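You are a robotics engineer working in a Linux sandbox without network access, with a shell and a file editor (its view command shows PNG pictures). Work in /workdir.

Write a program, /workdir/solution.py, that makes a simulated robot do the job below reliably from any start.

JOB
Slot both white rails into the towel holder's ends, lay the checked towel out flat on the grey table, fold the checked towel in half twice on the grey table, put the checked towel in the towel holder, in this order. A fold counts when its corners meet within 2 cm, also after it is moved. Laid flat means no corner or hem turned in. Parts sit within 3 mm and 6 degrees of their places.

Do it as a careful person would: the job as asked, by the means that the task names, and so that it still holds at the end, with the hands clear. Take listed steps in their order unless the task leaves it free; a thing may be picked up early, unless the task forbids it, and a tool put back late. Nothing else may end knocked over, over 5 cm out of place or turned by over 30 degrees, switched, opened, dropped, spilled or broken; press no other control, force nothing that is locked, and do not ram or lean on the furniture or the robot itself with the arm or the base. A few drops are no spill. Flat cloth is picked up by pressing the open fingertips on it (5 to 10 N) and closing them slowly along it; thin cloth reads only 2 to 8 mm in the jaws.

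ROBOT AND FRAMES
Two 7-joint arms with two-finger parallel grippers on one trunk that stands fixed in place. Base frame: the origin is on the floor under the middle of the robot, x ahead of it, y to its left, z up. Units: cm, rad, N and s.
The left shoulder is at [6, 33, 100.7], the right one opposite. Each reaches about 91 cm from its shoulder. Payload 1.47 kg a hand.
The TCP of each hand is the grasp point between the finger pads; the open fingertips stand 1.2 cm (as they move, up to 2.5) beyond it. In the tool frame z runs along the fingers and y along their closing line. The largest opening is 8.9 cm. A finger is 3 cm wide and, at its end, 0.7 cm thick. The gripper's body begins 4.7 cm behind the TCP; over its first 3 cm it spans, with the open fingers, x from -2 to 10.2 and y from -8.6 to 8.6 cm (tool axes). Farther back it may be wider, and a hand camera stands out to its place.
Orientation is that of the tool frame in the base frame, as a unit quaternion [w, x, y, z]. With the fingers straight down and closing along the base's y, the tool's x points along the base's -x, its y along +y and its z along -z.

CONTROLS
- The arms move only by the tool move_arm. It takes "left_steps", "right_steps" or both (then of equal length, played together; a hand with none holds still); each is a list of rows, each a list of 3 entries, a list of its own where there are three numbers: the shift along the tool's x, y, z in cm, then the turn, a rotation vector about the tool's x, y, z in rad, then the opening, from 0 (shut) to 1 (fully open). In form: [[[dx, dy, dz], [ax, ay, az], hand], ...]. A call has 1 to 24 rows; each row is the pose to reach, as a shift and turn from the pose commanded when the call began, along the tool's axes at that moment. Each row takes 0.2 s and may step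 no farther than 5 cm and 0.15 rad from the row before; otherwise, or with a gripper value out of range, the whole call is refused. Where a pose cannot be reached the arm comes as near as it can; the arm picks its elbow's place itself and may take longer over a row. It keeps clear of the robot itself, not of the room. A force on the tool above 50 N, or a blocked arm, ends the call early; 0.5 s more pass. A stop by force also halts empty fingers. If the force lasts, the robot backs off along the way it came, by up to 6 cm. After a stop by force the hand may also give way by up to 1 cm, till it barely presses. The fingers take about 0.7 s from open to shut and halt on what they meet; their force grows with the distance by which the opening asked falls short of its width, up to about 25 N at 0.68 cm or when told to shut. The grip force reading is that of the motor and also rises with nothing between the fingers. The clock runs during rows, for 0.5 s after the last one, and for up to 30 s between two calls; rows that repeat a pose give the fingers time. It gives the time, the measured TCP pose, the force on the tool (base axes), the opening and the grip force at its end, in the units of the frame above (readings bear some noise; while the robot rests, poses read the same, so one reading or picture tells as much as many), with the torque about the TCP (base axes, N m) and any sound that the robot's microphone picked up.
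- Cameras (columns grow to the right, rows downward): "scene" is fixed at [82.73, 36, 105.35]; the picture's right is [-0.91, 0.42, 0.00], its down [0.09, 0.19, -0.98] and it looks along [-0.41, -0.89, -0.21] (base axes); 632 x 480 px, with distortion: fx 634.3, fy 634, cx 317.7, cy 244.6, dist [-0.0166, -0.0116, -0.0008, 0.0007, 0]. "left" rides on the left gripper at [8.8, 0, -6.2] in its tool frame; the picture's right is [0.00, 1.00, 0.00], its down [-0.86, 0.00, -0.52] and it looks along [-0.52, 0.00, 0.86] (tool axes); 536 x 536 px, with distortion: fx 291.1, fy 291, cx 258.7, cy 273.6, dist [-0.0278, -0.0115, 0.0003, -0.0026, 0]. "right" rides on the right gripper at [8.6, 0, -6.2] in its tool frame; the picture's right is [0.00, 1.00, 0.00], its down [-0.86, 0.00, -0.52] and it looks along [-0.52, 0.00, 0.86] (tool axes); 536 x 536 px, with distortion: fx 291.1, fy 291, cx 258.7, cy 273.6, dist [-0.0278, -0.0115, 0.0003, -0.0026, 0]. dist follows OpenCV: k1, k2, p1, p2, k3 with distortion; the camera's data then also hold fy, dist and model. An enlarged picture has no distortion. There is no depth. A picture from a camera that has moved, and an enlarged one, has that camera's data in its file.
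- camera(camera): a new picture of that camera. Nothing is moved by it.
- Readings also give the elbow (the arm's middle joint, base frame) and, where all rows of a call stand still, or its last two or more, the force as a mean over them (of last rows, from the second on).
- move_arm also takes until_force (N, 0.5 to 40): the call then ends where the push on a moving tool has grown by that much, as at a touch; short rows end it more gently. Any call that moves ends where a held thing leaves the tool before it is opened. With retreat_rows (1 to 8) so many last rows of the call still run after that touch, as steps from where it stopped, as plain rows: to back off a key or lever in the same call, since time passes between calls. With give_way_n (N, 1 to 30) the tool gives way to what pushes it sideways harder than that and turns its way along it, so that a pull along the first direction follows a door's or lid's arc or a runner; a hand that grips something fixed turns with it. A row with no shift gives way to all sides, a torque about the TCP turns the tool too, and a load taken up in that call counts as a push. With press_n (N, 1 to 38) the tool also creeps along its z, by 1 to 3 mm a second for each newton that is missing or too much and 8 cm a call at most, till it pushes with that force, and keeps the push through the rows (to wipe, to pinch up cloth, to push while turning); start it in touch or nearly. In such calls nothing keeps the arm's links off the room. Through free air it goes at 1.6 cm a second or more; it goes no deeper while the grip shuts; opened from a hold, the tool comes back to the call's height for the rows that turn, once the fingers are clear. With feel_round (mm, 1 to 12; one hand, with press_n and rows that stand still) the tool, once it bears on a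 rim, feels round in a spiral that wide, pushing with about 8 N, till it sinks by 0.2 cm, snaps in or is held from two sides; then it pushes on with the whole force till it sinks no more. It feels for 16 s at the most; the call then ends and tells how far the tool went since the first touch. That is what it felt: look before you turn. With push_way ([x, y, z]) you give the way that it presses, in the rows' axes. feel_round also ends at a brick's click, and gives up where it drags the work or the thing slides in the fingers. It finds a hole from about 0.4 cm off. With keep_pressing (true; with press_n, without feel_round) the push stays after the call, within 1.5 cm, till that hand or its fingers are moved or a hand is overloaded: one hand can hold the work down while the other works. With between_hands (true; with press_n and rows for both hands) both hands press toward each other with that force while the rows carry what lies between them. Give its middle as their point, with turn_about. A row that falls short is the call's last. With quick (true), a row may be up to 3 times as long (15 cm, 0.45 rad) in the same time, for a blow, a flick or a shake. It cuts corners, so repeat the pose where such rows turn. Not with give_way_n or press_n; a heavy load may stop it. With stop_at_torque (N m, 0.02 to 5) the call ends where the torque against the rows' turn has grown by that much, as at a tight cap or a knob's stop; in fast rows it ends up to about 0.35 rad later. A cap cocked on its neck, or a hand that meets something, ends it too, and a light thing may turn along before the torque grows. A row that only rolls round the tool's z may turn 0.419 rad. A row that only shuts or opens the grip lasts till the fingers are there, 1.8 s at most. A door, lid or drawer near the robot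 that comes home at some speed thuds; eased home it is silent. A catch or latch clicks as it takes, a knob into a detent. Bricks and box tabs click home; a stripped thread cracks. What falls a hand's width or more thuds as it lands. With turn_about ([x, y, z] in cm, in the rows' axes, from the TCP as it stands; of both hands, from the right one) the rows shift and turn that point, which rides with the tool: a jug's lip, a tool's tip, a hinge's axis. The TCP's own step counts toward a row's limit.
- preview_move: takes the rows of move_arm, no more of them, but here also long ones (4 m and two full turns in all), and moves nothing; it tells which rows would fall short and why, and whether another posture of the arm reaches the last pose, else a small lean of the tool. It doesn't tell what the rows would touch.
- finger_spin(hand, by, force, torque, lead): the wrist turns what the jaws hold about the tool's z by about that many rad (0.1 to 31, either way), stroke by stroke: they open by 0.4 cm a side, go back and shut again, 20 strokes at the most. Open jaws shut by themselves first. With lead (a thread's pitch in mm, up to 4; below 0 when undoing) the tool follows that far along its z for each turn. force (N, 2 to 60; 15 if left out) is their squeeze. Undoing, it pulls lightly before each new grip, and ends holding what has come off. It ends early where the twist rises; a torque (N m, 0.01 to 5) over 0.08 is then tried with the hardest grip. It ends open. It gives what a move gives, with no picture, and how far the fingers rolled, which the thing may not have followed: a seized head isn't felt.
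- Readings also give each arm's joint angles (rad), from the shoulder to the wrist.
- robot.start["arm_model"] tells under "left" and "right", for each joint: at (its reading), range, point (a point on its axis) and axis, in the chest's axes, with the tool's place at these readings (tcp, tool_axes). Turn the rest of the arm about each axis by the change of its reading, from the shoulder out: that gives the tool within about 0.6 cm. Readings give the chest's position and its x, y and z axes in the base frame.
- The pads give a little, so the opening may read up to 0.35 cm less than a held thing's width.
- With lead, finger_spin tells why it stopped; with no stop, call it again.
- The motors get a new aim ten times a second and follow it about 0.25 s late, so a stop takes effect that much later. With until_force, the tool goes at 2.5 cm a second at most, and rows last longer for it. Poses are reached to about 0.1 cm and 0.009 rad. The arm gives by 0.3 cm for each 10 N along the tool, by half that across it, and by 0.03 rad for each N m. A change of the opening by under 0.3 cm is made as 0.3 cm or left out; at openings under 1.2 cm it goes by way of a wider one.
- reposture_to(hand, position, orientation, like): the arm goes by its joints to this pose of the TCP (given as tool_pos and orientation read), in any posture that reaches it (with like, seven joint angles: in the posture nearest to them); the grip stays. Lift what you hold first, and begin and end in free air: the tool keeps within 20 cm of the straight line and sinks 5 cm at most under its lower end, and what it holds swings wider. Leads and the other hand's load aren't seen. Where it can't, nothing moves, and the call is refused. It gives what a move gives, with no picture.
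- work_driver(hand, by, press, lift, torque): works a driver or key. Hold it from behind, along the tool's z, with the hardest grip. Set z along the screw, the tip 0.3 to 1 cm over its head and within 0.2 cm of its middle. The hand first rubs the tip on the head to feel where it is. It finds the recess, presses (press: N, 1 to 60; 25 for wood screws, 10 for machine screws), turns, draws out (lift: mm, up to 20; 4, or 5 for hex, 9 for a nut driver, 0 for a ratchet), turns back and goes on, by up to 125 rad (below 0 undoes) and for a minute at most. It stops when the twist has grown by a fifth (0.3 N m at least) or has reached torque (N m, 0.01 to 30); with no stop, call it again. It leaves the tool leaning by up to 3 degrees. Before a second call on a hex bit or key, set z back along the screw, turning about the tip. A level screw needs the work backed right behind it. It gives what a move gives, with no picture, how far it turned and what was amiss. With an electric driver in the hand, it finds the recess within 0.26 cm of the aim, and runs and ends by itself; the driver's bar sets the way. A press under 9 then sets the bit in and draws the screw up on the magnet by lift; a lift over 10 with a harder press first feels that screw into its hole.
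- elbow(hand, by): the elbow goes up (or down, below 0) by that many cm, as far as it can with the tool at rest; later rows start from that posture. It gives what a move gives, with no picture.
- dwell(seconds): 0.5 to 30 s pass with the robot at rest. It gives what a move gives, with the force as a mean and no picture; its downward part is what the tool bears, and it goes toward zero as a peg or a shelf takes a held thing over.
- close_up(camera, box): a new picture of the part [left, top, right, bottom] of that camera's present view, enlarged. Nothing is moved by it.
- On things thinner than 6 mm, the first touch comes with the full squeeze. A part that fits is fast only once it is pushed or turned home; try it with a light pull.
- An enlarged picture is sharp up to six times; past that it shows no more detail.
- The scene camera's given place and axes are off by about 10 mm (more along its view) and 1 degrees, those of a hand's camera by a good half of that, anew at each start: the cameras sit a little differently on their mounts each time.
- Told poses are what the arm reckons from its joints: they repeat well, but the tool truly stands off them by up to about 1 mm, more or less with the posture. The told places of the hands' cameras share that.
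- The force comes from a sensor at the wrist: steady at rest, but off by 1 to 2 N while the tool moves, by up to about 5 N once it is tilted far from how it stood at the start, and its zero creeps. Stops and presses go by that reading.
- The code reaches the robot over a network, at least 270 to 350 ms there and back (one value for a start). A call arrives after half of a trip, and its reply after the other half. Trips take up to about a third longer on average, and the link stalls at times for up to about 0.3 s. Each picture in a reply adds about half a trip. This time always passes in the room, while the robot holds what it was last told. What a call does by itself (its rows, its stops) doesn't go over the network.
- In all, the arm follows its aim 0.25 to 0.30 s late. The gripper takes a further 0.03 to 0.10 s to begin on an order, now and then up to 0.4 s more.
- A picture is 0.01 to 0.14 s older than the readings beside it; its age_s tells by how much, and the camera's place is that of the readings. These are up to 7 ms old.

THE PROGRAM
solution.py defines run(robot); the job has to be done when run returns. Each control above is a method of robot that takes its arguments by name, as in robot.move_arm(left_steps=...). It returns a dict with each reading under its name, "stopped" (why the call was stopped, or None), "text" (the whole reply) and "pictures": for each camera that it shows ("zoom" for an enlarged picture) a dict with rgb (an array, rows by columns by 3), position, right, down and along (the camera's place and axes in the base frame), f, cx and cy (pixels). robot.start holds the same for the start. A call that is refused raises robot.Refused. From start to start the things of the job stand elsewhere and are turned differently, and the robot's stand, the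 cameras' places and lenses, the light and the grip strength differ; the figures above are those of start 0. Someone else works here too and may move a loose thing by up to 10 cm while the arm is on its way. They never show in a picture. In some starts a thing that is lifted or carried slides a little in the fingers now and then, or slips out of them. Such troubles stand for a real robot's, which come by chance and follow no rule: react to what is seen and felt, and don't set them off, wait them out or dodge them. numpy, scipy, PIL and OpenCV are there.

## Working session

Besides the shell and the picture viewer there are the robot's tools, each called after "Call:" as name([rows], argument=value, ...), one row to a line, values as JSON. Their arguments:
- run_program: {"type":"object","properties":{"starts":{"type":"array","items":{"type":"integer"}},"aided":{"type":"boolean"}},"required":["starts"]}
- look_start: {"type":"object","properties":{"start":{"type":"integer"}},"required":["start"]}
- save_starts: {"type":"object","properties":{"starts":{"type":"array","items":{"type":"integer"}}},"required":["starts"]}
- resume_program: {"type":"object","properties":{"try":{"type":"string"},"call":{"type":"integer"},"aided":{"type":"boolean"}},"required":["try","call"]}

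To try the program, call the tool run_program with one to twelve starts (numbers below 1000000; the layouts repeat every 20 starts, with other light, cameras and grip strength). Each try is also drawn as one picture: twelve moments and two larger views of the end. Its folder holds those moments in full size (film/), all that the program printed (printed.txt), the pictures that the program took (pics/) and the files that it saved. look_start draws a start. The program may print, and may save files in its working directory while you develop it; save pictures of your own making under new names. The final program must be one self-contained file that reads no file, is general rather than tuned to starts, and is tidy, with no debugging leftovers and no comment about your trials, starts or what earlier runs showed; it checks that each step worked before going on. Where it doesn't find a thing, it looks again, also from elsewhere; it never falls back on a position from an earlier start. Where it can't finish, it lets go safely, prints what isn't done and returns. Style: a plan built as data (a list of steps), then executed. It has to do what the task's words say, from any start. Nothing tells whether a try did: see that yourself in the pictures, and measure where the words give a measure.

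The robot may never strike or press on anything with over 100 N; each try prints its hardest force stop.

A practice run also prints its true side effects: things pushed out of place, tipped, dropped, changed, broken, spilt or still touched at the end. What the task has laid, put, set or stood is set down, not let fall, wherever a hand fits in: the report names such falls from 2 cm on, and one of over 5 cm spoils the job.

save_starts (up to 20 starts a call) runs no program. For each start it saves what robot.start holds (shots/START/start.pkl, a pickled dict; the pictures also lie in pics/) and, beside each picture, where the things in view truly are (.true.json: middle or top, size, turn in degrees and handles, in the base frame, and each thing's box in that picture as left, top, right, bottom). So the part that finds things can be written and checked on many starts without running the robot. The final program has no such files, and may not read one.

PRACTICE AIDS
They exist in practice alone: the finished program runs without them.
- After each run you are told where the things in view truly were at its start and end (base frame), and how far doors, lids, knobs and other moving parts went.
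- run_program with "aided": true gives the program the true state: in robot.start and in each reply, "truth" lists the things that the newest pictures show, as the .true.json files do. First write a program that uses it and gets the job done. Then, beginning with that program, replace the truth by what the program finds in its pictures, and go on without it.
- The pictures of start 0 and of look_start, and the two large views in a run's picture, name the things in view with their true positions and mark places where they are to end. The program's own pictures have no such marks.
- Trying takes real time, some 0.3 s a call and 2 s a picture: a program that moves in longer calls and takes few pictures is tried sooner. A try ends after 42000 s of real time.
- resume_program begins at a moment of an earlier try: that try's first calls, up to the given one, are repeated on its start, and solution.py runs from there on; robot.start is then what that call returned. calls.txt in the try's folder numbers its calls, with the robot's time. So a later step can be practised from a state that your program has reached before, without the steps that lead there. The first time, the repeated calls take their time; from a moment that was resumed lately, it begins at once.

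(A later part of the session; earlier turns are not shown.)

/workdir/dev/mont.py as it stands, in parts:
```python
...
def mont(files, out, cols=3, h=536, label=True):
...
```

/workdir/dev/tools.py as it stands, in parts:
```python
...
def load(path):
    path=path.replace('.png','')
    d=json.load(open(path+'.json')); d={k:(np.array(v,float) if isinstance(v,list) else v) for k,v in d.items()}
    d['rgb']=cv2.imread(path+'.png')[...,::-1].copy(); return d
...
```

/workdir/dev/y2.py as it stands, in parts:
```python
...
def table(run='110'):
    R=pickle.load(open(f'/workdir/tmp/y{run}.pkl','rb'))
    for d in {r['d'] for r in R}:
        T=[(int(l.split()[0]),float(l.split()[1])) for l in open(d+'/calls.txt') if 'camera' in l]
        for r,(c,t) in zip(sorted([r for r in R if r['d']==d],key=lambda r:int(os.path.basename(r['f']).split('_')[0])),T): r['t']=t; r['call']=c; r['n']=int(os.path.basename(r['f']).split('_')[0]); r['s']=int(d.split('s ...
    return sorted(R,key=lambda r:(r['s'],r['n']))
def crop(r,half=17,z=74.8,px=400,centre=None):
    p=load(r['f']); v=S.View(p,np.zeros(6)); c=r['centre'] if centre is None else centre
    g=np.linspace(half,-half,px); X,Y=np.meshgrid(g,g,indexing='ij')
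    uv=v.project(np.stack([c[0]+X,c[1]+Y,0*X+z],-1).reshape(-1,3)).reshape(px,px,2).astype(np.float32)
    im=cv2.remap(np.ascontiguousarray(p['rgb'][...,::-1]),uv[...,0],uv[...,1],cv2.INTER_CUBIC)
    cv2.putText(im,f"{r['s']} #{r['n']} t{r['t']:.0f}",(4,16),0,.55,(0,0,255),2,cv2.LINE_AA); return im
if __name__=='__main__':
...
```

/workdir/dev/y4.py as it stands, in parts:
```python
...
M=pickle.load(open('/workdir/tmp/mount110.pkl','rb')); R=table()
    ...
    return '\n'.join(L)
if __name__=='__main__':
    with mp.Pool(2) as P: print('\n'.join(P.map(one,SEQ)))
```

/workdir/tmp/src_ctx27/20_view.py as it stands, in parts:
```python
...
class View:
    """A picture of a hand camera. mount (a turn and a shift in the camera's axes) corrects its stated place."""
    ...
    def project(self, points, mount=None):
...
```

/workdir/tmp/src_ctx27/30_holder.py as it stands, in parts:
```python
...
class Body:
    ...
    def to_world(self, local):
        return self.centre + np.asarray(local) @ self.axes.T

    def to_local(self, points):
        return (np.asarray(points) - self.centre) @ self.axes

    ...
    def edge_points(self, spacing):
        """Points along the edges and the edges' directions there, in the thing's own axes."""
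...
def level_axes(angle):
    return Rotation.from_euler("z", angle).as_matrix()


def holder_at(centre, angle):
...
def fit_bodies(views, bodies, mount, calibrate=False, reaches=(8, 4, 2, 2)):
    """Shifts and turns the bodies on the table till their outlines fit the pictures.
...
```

View /workdir/tmp/m.png

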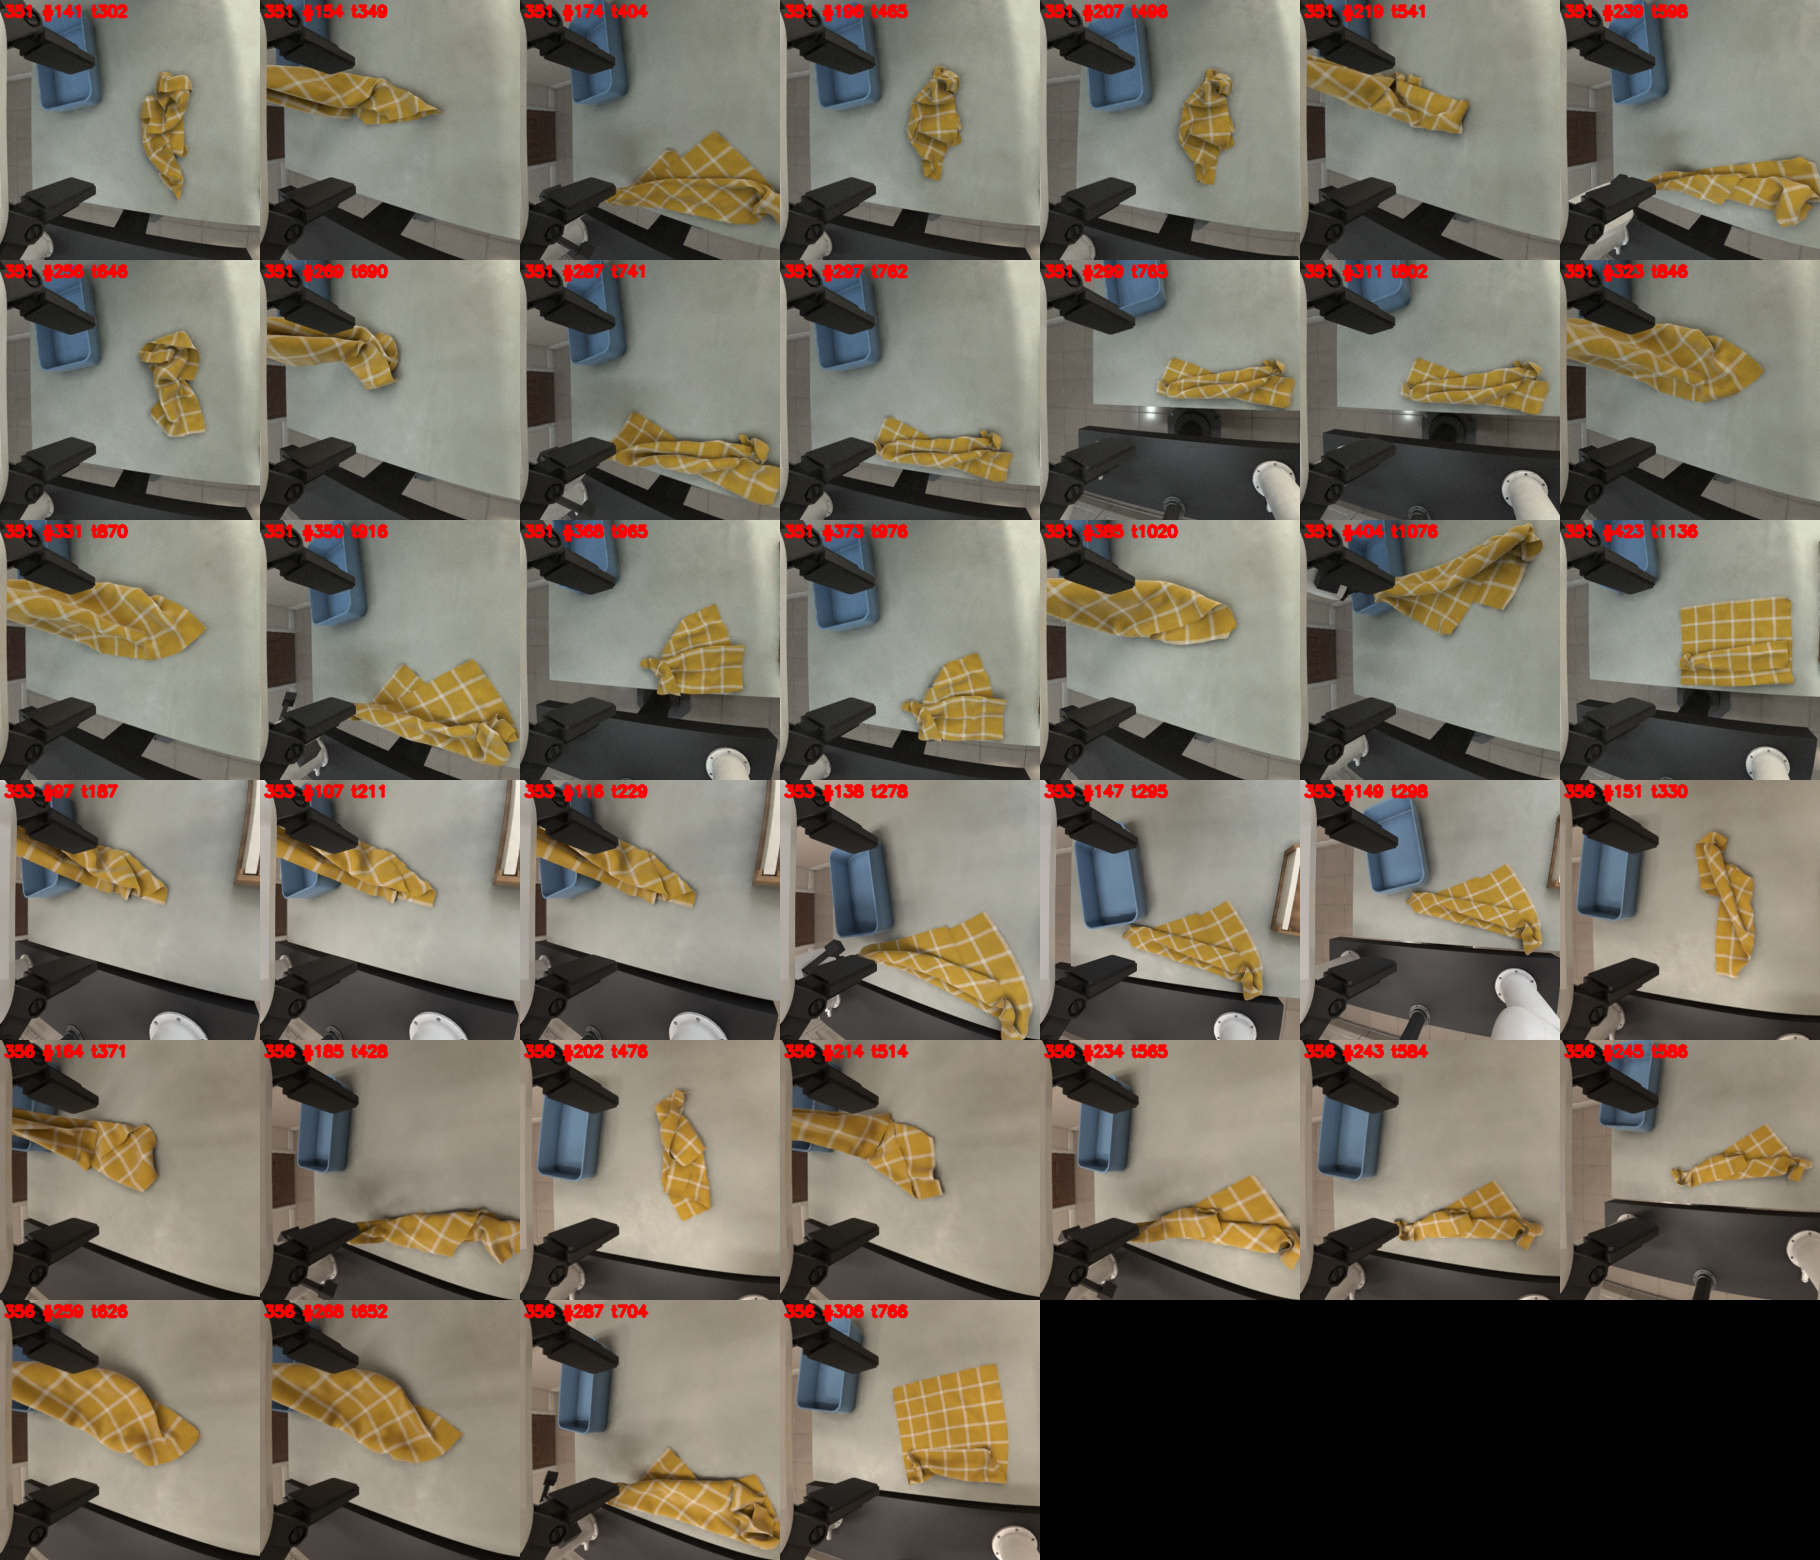

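```bash
cd /workdir; grep -n "Slipped" -B8 -A6 src/10_arms.py | cut -d- -f2- | cut -c1-170; sed -n 1,75p src/30_holder.py | cut -c1-170; sed -n 15,75p runs/110_start350/calls.txt | awk '{printf "%s:%s:%s ", $1,$2,substr($4,1,3)}'; grep -v -E "(move_arm|camera|dwell)$" runs/110_start350/calls.txt | head -30; cd dev; python3 - <<'E'
from y2 import *
R=table()
sel=[r for r in R if (r['s']==350 and r['t']<700)]
print([(r['n'],round(r['t']),round(r['h'],1)) for r in sel])
sel=[r for r in sel if r['h']<20]
sel=sel[:2]+sel[3:4]+sel[-5:]
ims=[]
for r in sel:
    im=cv2.imread(r['f']); cv2.putText(im,f"{r['s']} #{r['n']} t{r['t']:.0f}",(4,16),0,.5,(0,0,255),2,cv2.LINE_AA); ims.append(im)
mont(ims,'/workdir/tmp/m.png',4,450)
E
```

```text
        """
        while frames:
            part, frames = frames[:ROWS_PER_CALL], frames[ROWS_PER_CALL:]
            reply = self.call("move_arm", **self._rows(part), **options)
            self.gap.update({hand: frame[2] for hand, frame in part[-1].items()})
            stopped, reached = reply["stopped"], min(range(len(part)), key=lambda k: self._away(part[k]))
            if stopped and "left the tool" in stopped:
                if any(f"{hand} hand" in stopped for hand in self.holding):
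193:                    raise Slipped(stopped)
                frames = part[reached:] + frames
            elif stopped and "until_force" in options and "limit" not in stopped:
                return False
            elif stopped:
                raise (OutOfReach if "blocked" in stopped else Trouble)(stopped)
            elif "out of reach" in reply["text"]:
# ---------------------------------------------------------------- seeing the holder and the rails

HOLDER_SIZE = np.array([34.0, 23.0, 5.0])
BOARD = 0.8
FLOOR_Z, RIM_Z = TABLE_Z + BOARD, TABLE_Z + HOLDER_SIZE[2]
SLOT_OFFSET, SLOT_WIDTH, RIB = 15.6, 1.8, 0.4
RAIL_SIZE, RAIL_ROUNDING = np.array([21.2, 1.4, 4.2]), 0.13
MOUNT_SPREAD = np.array([0.01, 0.01, 0.01, 0.5, 0.5, 0.8])
BOX_EDGES = [(a, a | bit) for a in range(8) for bit in (1, 2, 4) if not a & bit]
BOX_CORNERS = np.array([[(k >> axis & 1) - 0.5 for axis in range(3)] for k in range(8)])


FIXED = (0.0,) * 6
ON_TABLE = (1.0, 1.0, 0.0, 0.0, 0.0, 0.1)
CLOSE_BY = (0.5, 0.5, 0.2, 0.003, 0.003, 0.02)
IN_JAWS = (1.0, 0.2, 0.5, 0.0, 0.05, 0.0)
FALLEN = (1.0, 1.0, 1.0, 0.03, 0.1, 0.1)


@dataclass
class Body:
    """A rigid thing made of boxes, each a middle and a size in the thing's own axes.

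    The thing reaches by rounding beyond its boxes. play tells how freely it may be shifted along and
    turned about its axes to fit a picture.
    """
    boxes: list
    white: bool
    centre: np.ndarray
    axes: np.ndarray
    rounding: float = 0.0
    play: tuple = ON_TABLE

    @property
    def angle(self):
        return angle_of(self.axes[:, 0])

    def moved(self, change):
        return replace(self, centre=self.to_world(change[:3]),
                       axes=self.axes @ Rotation.from_rotvec(change[3:]).as_matrix())

    def to_world(self, local):
        return self.centre + np.asarray(local) @ self.axes.T

    def to_local(self, points):
        return (np.asarray(points) - self.centre) @ self.axes

    def depth(self, origin, rays):
        """How far along each ray the thing is met, or infinity."""
        start, rays = self.to_local(origin), rays @ self.axes + 1e-12
        nearest = np.full(len(rays), np.inf)
        for middle, size in self.boxes:
            one, other = (middle - size / 2 - start) / rays, (middle + size / 2 - start) / rays
            enter, leave = np.minimum(one, other).max(1), np.maximum(one, other).min(1)
            nearest = np.where((enter < leave) & (enter > 0), np.minimum(nearest, enter), nearest)
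        return nearest

    def edge_points(self, spacing):
        """Points along the edges and the edges' directions there, in the thing's own axes."""
        points, ways = [], []
        for middle, size in self.boxes:
            corners = middle + BOX_CORNERS * size
            for a, b in BOX_EDGES:
                span = corners[b] - corners[a]
                count = max(5, int(np.linalg.norm(span) / spacing))
                points.append(corners[a] + span * np.linspace(0, 1, count + 2)[1:-1, None])
                ways.append(np.tile(unit(span), (count, 1)))
        return np.concatenate(points), np.concatenate(ways)


def level_axes(angle):
    return Rotation.from_euler("z", angle).as_matrix()


def holder_at(centre, angle):
15:35.5:mov 16:36.0:cam 17:41.5:mov 18:41.9:cam 19:44.5:mov 20:44.9:cam 21:55.8:mov 22:56.3:cam 23:58.0:mov 24:60.7:mov 25:62.2:mov 26:64.4:mov 27:69.1:mov 28:70.6:mov 29:71.0:cam 30:73.5:mov 31:74.9:mov 32:77.5:mov 33:78.8:mov 34:80.8:mov 35:81.1:cam 36:83.8:mov 37:85.1:mov 38:87.6:mov 39:89.0:mov 40:90.9:mov 41:91.3:cam 42:93.8:mov 43:95.2:mov 44:97.9:mov 45:99.2:mov 46:100.4:mov 47:103.9:mov 48:108.3:mov 49:110.7:mov 50:112.4:mov 51:115.9:mov 52:120.2:mov 53:120.5:cam 54:126.1:mov 55:126.5:cam 56:129.1:mov 57:129.5:cam 58:132.3:mov 59:132.7:cam 60:134.4:mov 61:137.1:mov 62:138.6:mov 63:140.8:mov 64:145.3:mov 65:146.8:mov 66:147.2:cam 67:150.0:mov 68:151.2:mov 69:153.8:mov 70:155.1:mov 71:157.0:mov 72:157.5:cam 73:160.0:mov 74:161.3:mov 75:163.7:mov 199 353.9 s reposture_to
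400 856.5 s reposture_to
489 1167.0 s preview_move
500 1200.2 s reposture_to
533 1290.2 s preview_move
545 1322.8 s reposture_to
546 1324.2 s reposture_to
553 1343.9 s reposture_to
675 1752.0 s preview_move
686 1781.7 s reposture_to
719 1875.7 s preview_move
720 1876.1 s preview_move
721 1876.5 s preview_move
733 1907.2 s reposture_to
734 1914.4 s reposture_to
741 1933.4 s reposture_to
783 2069.5 s reposture_to
852 2302.6 s reposture_to
869 2361.1 s preview_move
880 2391.0 s reposture_to
897 2436.7 s preview_move
909 2469.9 s reposture_to
910 2471.3 s reposture_to
[(5, 11, np.float64(55.1)), (8, 14, np.float64(38.0)), (11, 18, np.float64(30.0)), (13, 21, np.float64(42.1)), (16, 24, np.float64(42.0)), (18, 28, np.float64(24.0)), (21, 36, np.float64(38.0)), (24, 42, np.float64(29.9)), (26, 45, np.float64(29.9)), (29, 56, np.float64(20.5)), (38, 71, np.float64(15.4)), (46, 81, np.float64(15.3)), (53, 91, np.float64(14.9)), (69, 120, np.float64(37.8)), (72, 126, np.float64(30.0)), (74, 130, np.float64(30.1)), (76, 133, np.float64(20.4)), (85, 147, np.float64(15.4)), (92, 158, np.float64(15.3)), (99, 167, np.float64(15.1)), (114, 196, np.float64(38.0)), (116, 202, np.float64(30.1)), (118, 205, np.float64(30.0)), (121, 209, np.float64(20.7)), (129, 226, np.float64(15.4)), (162, 262, np.float64(15.6)), (194, 299, np.float64(15.8)), (236, 358, np.float64(37.8)), (238, 364, np.float64(30.1)), (240, 367, np.float64(30.1)), (243, 378, np.float64(20.5)), (250, 392, np.float64(15.4)), (257, 402, np.float64(15.5)), (263, 412, np.float64(14.9)), (276, 442, np.float64(37.9)), (279, 448, np.float64(30.2)), (281, 451, np.float64(29.9)), (283, 455, np.float64(20.7)), (290, 471, np.float64(15.4)), (297, 481, np.float64(15.4)), (303, 491, np.float64(15.2)), (316, 520, np.float64(38.0)), (319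, 527, np.float64(30.1)), (321, 531, np.float64(30.1)), (323, 534, np.float64(20.4)), (330, 549, np.float64(15.5)), (337, 560, np.float64(15.3)), (343, 570, np.float64(15.0)), (356, 600, np.float64(38.0)), (358, 605, np.float64(30.0)), (360, 608, np.float64(30.0)), (363, 619, np.float64(20.3)), (370, 634, np.float64(15.5)), (378, 652, np.float64(38.1)), (380, 658, np.float64(29.9)), (382, 661, np.float64(30.1)), (384, 665, np.float64(20.5)), (391, 681, np.float64(15.4)), (399, 697, np.float64(38.0))]
```

View /workdir/tmp/m.png

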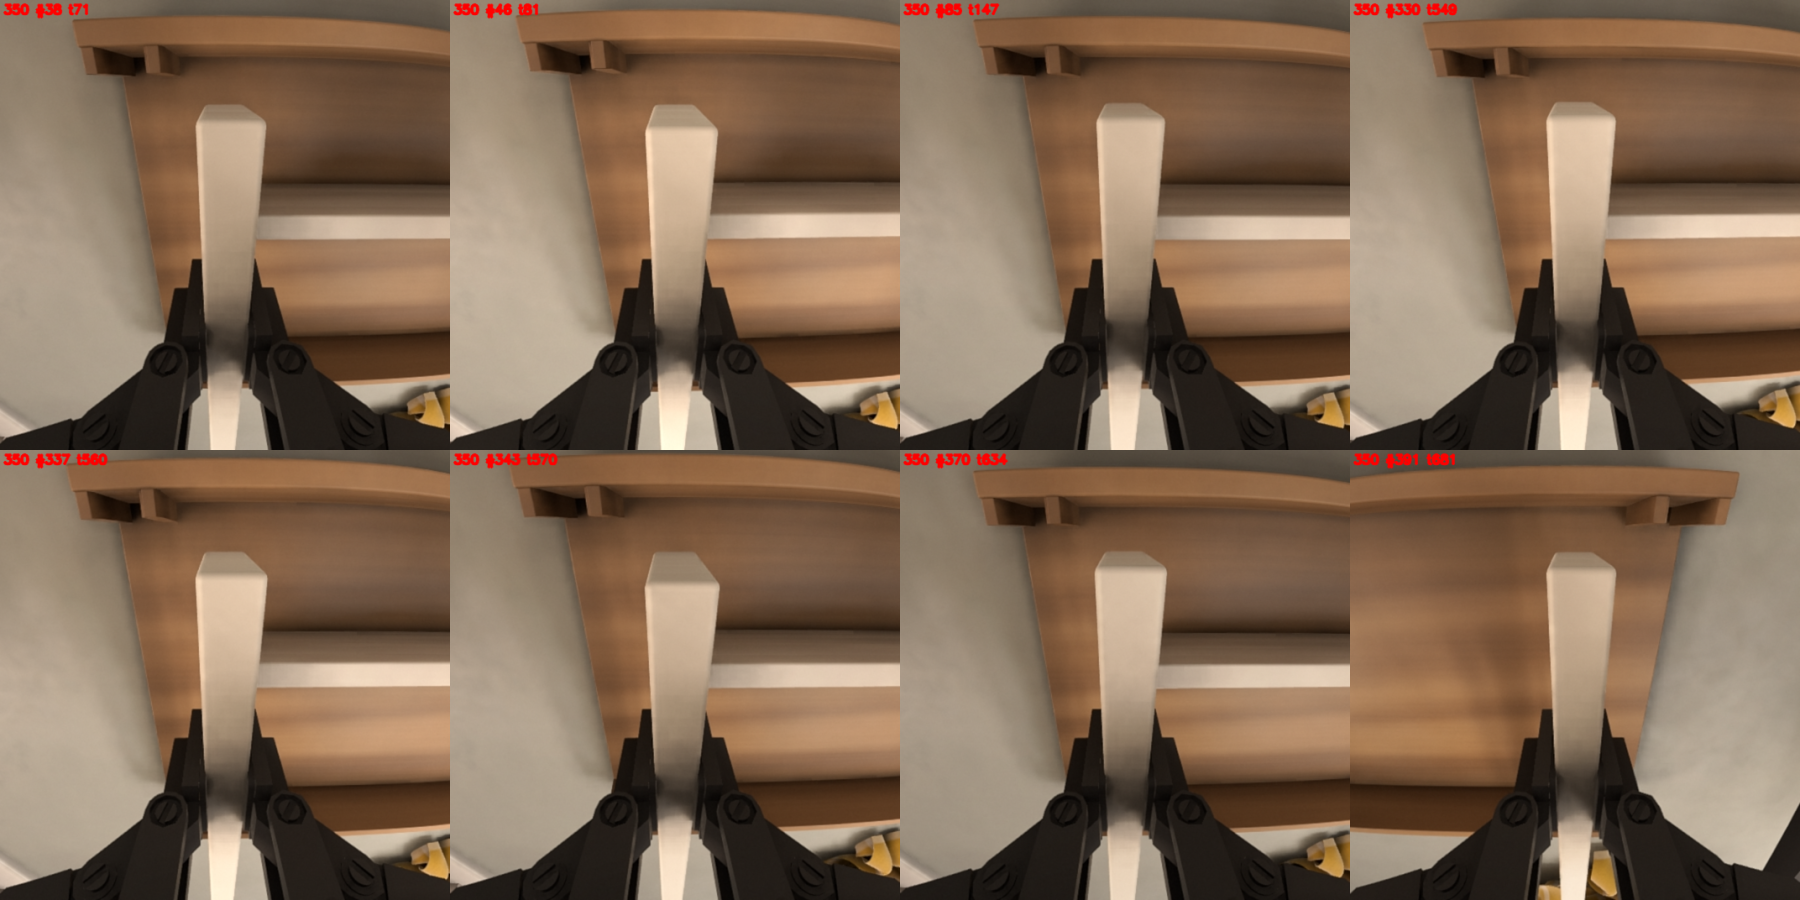

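```bash
cd /workdir; cat runs/110_start350/pics/038_right.json; echo; for s in 348 349 351 352 353 354 355 356 357 358 359; do python3 -c "
import json;d=json.load(open('runs/110_start$s/pics/000_right.json'));print($s,d['f'],d['cx'],d['cy'],d['dist'],d['model'])"; done; sed -n 34,62p src/20_view.py; grep -n "^def find_edges" -A100 src/30_holder.py | cut -d- -f2- | cut -c1-170; grep -n "^def " src/30_holder.py; cd dev; cat > y6.py <<'E'
from y4 import *
from dataclasses import replace
S.log=lambda *a:None
def meas(s,n,hc,ha,draw=False):
    r=[r for r in R if r['s']==s and r['n']==n][0]; v=S.View(load(r['f']),M[s]); h=S.holder_at(hc,math.radians(ha))
    loc=h.to_local(v.stated_place); end,side=np.sign(loc[0]),-np.sign(loc[1])
    axes=h.axes@S.level_axes(-side*math.pi/2); corner=h.to_world([end*(15.6-S.SIGHT_INWARD),side*(S.SIGHT_SHORT-10.6),5+S.SIGHT_HEIGHT])
    exp=replace(S.BY_FACES,centre=corner-axes@(S.RAIL_SIZE*[.5,0,-.5]),axes=axes)
    rail,ho=S.fit_bodies([v],[exp,h],M[s],reaches=(40,20,10))[0]
    (rail,ho),_,sh=S.fit_bodies([v],[rail,replace(ho,play=S.CLOSE_BY)],M[s],reaches=(5,2,2))
    print(s,n,end,side,np.round(sh,2),'holder',h.to_local(ho.centre),round(math.degrees(ho.angle-h.angle),2),'slot',h.to_local(ho.to_world([end*15.6,-side*10.7,5])),'rail',exp.to_local(rail.centre))
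    im=cv2.resize(cv2.imread(r['f']),None,fx=2,fy=2,interpolation=cv2.INTER_CUBIC)
    for b,col in ((rail,(255,0,0)),(ho,(0,255,0))):
        for u in v.project(b.to_world(b.edge_points(.2)[0])):
            if np.isfinite(u).all() and abs(u).max()<2000: cv2.circle(im,(int(2*u[0]+.5),int(2*u[1]+.5)),1,col,-1)
    return im[:560]
if __name__=='__main__':
    ims=[meas(350,n,(56.8,-55.3),-102) for n in (38,46,53,85,92,99,129,162,194,250,290,330,370,391)]
    mont([ims[0],ims[-2]],'/workdir/tmp/m.png',1,700)
E
python3 y6.py
```

```text
{"position": [66.57, -67.77, 89.43], "right": [-0.979, 0.204, -0.0042], "down": [0.1727, 0.839, 0.5161], "along": [0.1088, 0.5045, -0.8565], "f": 291.1, "cx": 258.7, "cy": 273.6, "fy": 291.0, "dist": [-0.0278, -0.0115, 0.0003, -0.0026, 0], "model": "radial", "age_s": 0.029}
348 291.1 258.7 273.6 [-0.0278, -0.0115, 0.0003, -0.0026, 0] radial
349 291.1 258.7 273.6 [-0.0278, -0.0115, 0.0003, -0.0026, 0] radial
351 291.1 258.7 273.6 [-0.0278, -0.0115, 0.0003, -0.0026, 0] radial
352 291.1 258.7 273.6 [-0.0278, -0.0115, 0.0003, -0.0026, 0] radial
353 291.1 258.7 273.6 [-0.0278, -0.0115, 0.0003, -0.0026, 0] radial
354 291.1 258.7 273.6 [-0.0278, -0.0115, 0.0003, -0.0026, 0] radial
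355 291.1 258.7 273.6 [-0.0278, -0.0115, 0.0003, -0.0026, 0] radial
356 291.1 258.7 273.6 [-0.0278, -0.0115, 0.0003, -0.0026, 0] radial
357 291.1 258.7 273.6 [-0.0278, -0.0115, 0.0003, -0.0026, 0] radial
358 291.1 258.7 273.6 [-0.0278, -0.0115, 0.0003, -0.0026, 0] radial
359 291.1 258.7 273.6 [-0.0278, -0.0115, 0.0003, -0.0026, 0] radial
    def project(self, points, mount=None):
        place, axes = self.pose(mount)
        local = (points - place) @ axes
        x, y = np.moveaxis(np.clip(local[..., :2] / np.maximum(local[..., 2:], 1e-3), -1.3, 1.3), -1, 0)
        k1, k2, p1, p2, k3 = self.dist
        r2 = x * x + y * y
        scale = 1 + r2 * (k1 + r2 * (k2 + r2 * k3))
        bent = np.stack([x * scale + 2 * p1 * x * y + p2 * (r2 + 2 * x * x),
                         y * scale + p1 * (r2 + 2 * y * y) + 2 * p2 * x * y], axis=-1)
        return bent * self.focal + self.middle

    def clear(self, pixels):
        """Which pixels lie inside the picture and beside the hand."""
        height, width = self.rgb.shape[:2]
        x, y = np.moveaxis((pixels - self.middle) / self.focal, -1, 0)
        inside = (pixels > 2).all(-1) & (pixels[..., 0] < width - 3) & (pixels[..., 1] < height - 3)
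        above, beside = (0.22, abs(x) < 0.27) if self.hand_open else (0.13, (abs(x) < 0.14) | (abs(x) > 0.42))
        return inside & ((y < above) | (beside & (y < 0.62)))

    def colours(self, pixels):
        pixels = pixels.astype(np.float32)
        return cv2.remap(self.rgb.astype(np.float32), pixels[..., 0], pixels[..., 1], cv2.INTER_LINEAR,
                         borderMode=cv2.BORDER_REPLICATE)

    def tones(self, points):
        """Redness, yellowness and lightness against the table at a grid of points, and which are in view."""
        pixels = self.project(points)
        return tone(self.colours(pixels)) - self.table_tone, self.clear(pixels)

71:def level_axes(angle):
75:def holder_at(centre, angle):
86:def rail_at(centre, angle, ground=FLOOR_Z):
91:def rail_in_slot(holder, end):
95:def is_wood(tones):
100:def spot_holder(view, near):
109:def locate_holder(view, rough):
124:def is_seated(view, holder, end):
132:def spot_rails(view, holder, filled=()):
164:def resting_poses(view, rough):
176:def locate_rail(views, rough, others):
189:def paleness(colours, black=30):
194:def find_steps(colours, by_hue, black):
209:def match_edges(view, mount, bodies, reach):
249:def fit_bodies(views, bodies, mount, calibrate=False, reaches=(8, 4, 2, 2)):
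350 38 1.0 -1.0 [0.33 0.64] holder [ 0.75 -2.13 -0.08] 0.49 slot [16.25  8.71  4.93] rail [ 0.03 -0.15  0.21]
350 46 1.0 -1.0 [0.5  0.64] holder [ 1.3  -2.27  0.09] -0.33 slot [16.96  8.34  5.09] rail [ 0.08 -0.16  0.22]
350 53 1.0 -1.0 [0.42 0.67] holder [ 0.48 -2.32  0.04] -0.14 slot [16.11  8.34  5.03] rail [ 0.1  -0.2   0.26]
350 85 1.0 -1.0 [0.5  0.53] holder [-0.26 -2.02  0.11] 0.55 slot [15.24  8.82  5.11] rail [ 0.09 -0.21  0.27]
350 92 1.0 -1.0 [0.5  0.52] holder [ 1.54 -2.18  0.13] -0.16 slot [17.17  8.47  5.15] rail [ 0.11 -0.16  0.23]
350 99 1.0 -1.0 [0.42 0.56] holder [ 1.5  -2.24 -0.06] 0.09 slot [17.08  8.47  4.98] rail [ 0.15 -0.22  0.26]
350 129 1.0 -1.0 [0.5  0.51] holder [ 0.93 -1.96 -0.02] 0.26 slot [16.48  8.81  4.99] rail [ 0.11 -0.22  0.29]
350 162 1.0 -1.0 [0.5  0.47] holder [ 0.17 -2.34 -0.01] 0.53 slot [15.67  8.5   4.99] rail [ 0.18 -0.26  0.39]
350 194 1.0 -1.0 [0.5  0.51] holder [-1.08 -2.22  0.09] -0.06 slot [14.54  8.46  5.08] rail [ 0.17 -0.24  0.36]
350 250 1.0 -1.0 [0.42 0.6 ] holder [ 0.07 -1.99  0.16] -0.13 slot [15.7   8.67  5.16] rail [ 0.23 -0.4   0.49]
350 290 1.0 -1.0 [0.42 0.52] holder [ 1.14 -1.99  0.12] 0.06 slot [16.73  8.72  5.13] rail [ 0.23 -0.36  0.44]
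350 330 1.0 -1.0 [0.5  0.57] holder [ 1.28 -2.06  0.07] -0.24 slot [16.93  8.57  5.08] rail [ 0.24 -0.34  0.39]
350 370 1.0 -1.0 [0.5  0.57] holder [ 1.   -2.1   0.17] 0.01 slot [16.6   8.6   5.18] rail [ 0.23 -0.33  0.38]
350 391 1.0 1.0 [0.5  0.65] holder [-0.09  1.57  0.04] -0.45 slot [15.43 -9.25  5.04] rail [0.18 0.42 0.54]
```

View /workdir/tmp/m.png

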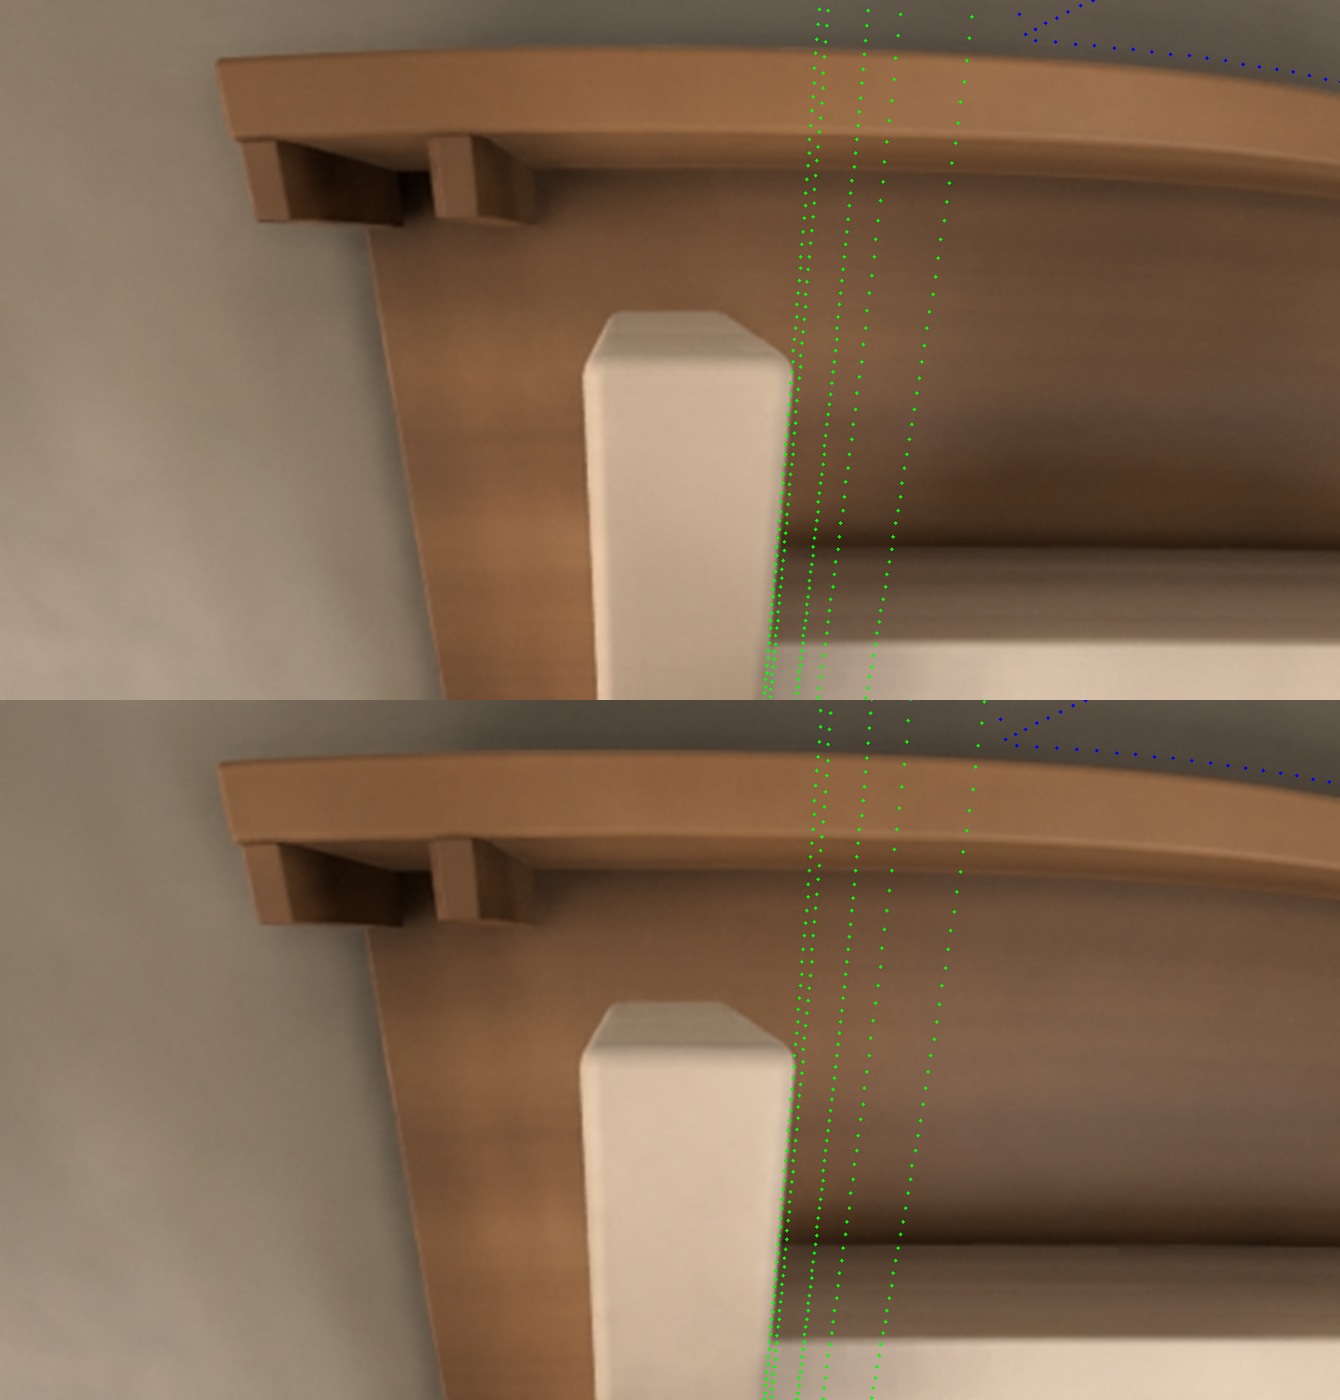

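```bash
cd /workdir; sed -n 75,85p src/30_holder.py; sed -n 189,282p src/30_holder.py | cut -c1-170; cd dev; sed -i 's/,-102) for/,-12) for/' y6.py; python3 y6.py
```

```text
def holder_at(centre, angle):
    length, width, height = HOLDER_SIZE
    boxes = [([0, 0, BOARD / 2], [length, width, BOARD])]
    for side in (1, -1):
        boxes.append(([0, side * (width - BOARD) / 2, height / 2], [length, BOARD, height]))
        for end in (1, -1):
            boxes.append(([end * (SLOT_OFFSET + (SLOT_WIDTH + RIB) / 2), side * (width - 3 * BOARD) / 2, height / 2],
                          [RIB, BOARD, height]))
    return Body(list(np.array(boxes, float)), False, at_height(centre, TABLE_Z), level_axes(angle))


def paleness(colours, black=30):
    """High for white and grey, low for wood and for what is darker than black."""
    return colours[..., 2] / (colours[..., 0] + black)


def find_steps(colours, by_hue, black):
    """Where each row of colours steps from dark or wooden to pale, and whether it does."""
    if by_hue:
        profiles = 200 * paleness(ndimage.gaussian_filter1d(colours, 3.0, axis=1), black)
    else:
        change = colours[:, -6:].mean(1) - colours[:, :6].mean(1)
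        profiles = np.einsum("ijk,ik->ij", colours, change) / (np.linalg.norm(change, axis=1, keepdims=True) + 1)
        profiles *= (paleness(colours[:, -6:].mean(1), black) > paleness(colours[:, :6].mean(1), black) + 0.06)[:, None]
    slopes = ndimage.gaussian_filter1d(profiles, 3.0, order=1)
    peaks = slopes[:, 8:-8].argmax(1) + 8
    before, top, after = (slopes[np.arange(len(peaks)), peaks + k] for k in (-1, 0, 1))
    return (peaks + 0.5 * (before - after) / np.minimum(before - 2 * top + after, -1e-6),
            (top > 0.8) & (top >= before) & (top >= after))


def match_edges(view, mount, bodies, reach):
    """Finds, within reach pixels of where the bodies' outlines should be, where they are in the picture.

    Gives for each body its outline points (own axes), the pixels found, the outline's normals there,
    and the number of points that were sought.
    """
    place, _ = view.pose(mount)
    offsets = np.arange(-reach - 2, reach + 2.01, 0.25)
    matches = []
    for body in bodies:
        local, ways = body.edge_points(0.6)
        points, ways = body.to_world(local), ways @ body.axes.T
        rays = points - place
        aside = np.cross(rays, ways)
        aside *= (np.linalg.norm(rays, axis=1) / view.focal[0] / (np.linalg.norm(aside, axis=1) + 1e-9))[:, None]

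        def pale_at(shift):
            depths = np.array([other.depth(place, rays + shift * aside) for other in bodies])
            whites = np.array([other.white for other in bodies])[depths.argmin(0)]
            return np.where(np.isinf(depths.min(0)), 1.0, whites)

        rise = pale_at(0.05) - pale_at(-0.05)
        hidden = np.min([other.depth(place, rays) for other in bodies], axis=0) < 0.999
        pixels = view.project(points, mount)
        usable = (rise != 0) & (rise == pale_at(2.5) - pale_at(-2.5)) & ~hidden & view.clear(pixels)
        if not usable.any():
            matches.append((local[:0], pixels[:0], pixels[:0], 0))
            continue
        tangents = view.project(points + 0.1 * ways, mount) - pixels
        normals = tangents[:, ::-1] * [-1, 1] / (np.linalg.norm(tangents, axis=1, keepdims=True) + 1e-9)
        normals *= np.sign(np.sum(normals * (view.project(points + aside, mount) - pixels), 1) * rise)[:, None]
        local, pixels, normals = local[usable], pixels[usable], normals[usable]
        rim = view.project(points + body.rounding * aside / np.linalg.norm(aside, axis=1, keepdims=True), mount)
        bulge = abs(np.sum((rim[usable] - pixels) * normals, 1))
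        lines = pixels[:, None] + (offsets - bulge[:, None])[..., None] * normals[:, None]
        shifts, good = find_steps(view.colours(lines), reach > 2, 30 if body.white else 3)
        matches.append((local[good], (pixels + (offsets[0] + 0.25 * shifts[:, None]) * normals)[good], normals[good], len(local)))
    return matches


def fit_bodies(views, bodies, mount, calibrate=False, reaches=(8, 4, 2, 2)):
    """Shifts and turns the bodies on the table till their outlines fit the pictures.

    With calibrate, the camera's mount is fitted too. Gives the bodies, the mount, and for each body the
    share of its outline that was found in its place.
    """
    scale = np.concatenate([body.play for body in bodies] + [MOUNT_SPREAD * calibrate])
    free = scale > 0
    for reach in reaches:
        matches = [match_edges(view, mount, bodies, reach) for view in views]

        def unpack(values):
            changes = np.zeros(len(scale))
            changes[free] = values * scale[free]
            return [body.moved(change) for body, change in zip(bodies, changes.reshape(-1, 6))], mount + changes[-6:]

        def misses(values):
            moved, trial = unpack(values)
            return [np.concatenate([np.sum((view.project(body.to_world(found[k][0]), trial) - found[k][1]) *
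                                           found[k][2], 1) for view, found in zip(views, matches)])
                    for k, body in enumerate(moved)]

        def cost(values):
            miss = np.concatenate(misses(values))
            return np.concatenate([miss / (1 + (8 * miss / reach)**2)**0.25, 0.2 * reach * values,
                                   math.sqrt(2 * reach) * unpack(values)[1] / MOUNT_SPREAD])

        values = optimize.least_squares(cost, np.zeros(free.sum()), max_nfev=20).x
        shares = [np.sum(abs(miss) < 1.4) / max(12, sum(found[k][3] for found in matches))
                  for k, miss in enumerate(misses(values))]
        bodies, mount = unpack(values)
    return bodies, mount, shares


350 38 1.0 1.0 [0.77 0.89] holder [ 0.03 -0.11 -0.2 ] 0.07 slot [ 15.66 -10.73   4.89] rail [0.13 0.13 0.07]
350 46 1.0 1.0 [0.89 0.88] holder [ 0.   -0.12 -0.25] 0.1 slot [ 15.63 -10.72   4.86] rail [-0.06  0.03 -0.21]
350 53 1.0 1.0 [0.89 0.9 ] holder [-0.02 -0.12 -0.15] 0.09 slot [ 15.61 -10.73   4.95] rail [ 0.    0.08 -0.28]
350 85 1.0 1.0 [0.71 0.9 ] holder [ 0.01 -0.13 -0.26] 0.12 slot [ 15.64 -10.73   4.84] rail [ 0.17  0.12 -0.2 ]
350 92 1.0 1.0 [0.88 0.86] holder [-0.06 -0.09 -0.1 ] 0.19 slot [ 15.58 -10.7    4.97] rail [ 0.01 -0.   -0.4 ]
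350 99 1.0 1.0 [0.84 0.76] holder [-0.01 -0.1  -0.17] 0.17 slot [ 15.64 -10.71   4.88] rail [ 0.06  0.18 -0.27]
350 129 1.0 1.0 [0.9  0.86] holder [-0.15 -0.11 -0.2 ] -0.12 slot [ 15.46 -10.77   4.88] rail [ 0.09  0.13 -0.14]
350 162 1.0 1.0 [0.86 0.88] holder [-0.08 -0.25 -0.14] -0.26 slot [ 15.48 -10.96   4.96] rail [ 0.03 -0.24 -0.11]
350 194 1.0 1.0 [0.8  0.94] holder [-0.14 -0.21 -0.02] -0.36 slot [ 15.39 -10.94   5.1 ] rail [ 0.15 -0.14 -0.21]
350 250 1.0 1.0 [0.98 0.87] holder [ 0.09 -0.37 -0.31] -0.39 slot [ 15.64 -11.11   4.74] rail [0.51 0.12 0.13]
350 290 1.0 1.0 [0.9  0.88] holder [ 0.09 -0.33 -0.25] -0.36 slot [ 15.64 -11.07   4.81] rail [0.46 0.21 0.07]
350 330 1.0 1.0 [0.86 0.88] holder [ 0.1  -0.31 -0.34] -0.31 slot [ 15.67 -11.04   4.7 ] rail [0.52 0.14 0.05]
350 370 1.0 1.0 [0.89 0.87] holder [ 0.06 -0.26 -0.18] -0.36 slot [ 15.6  -10.99   4.91] rail [0.51 0.18 0.19]
350 391 -1.0 1.0 [0.84 0.93] holder [ 0.05 -0.35 -0.01] -0.13 slot [-15.63 -10.94   4.98] rail [ 0.45  0.25 -0.08]
```

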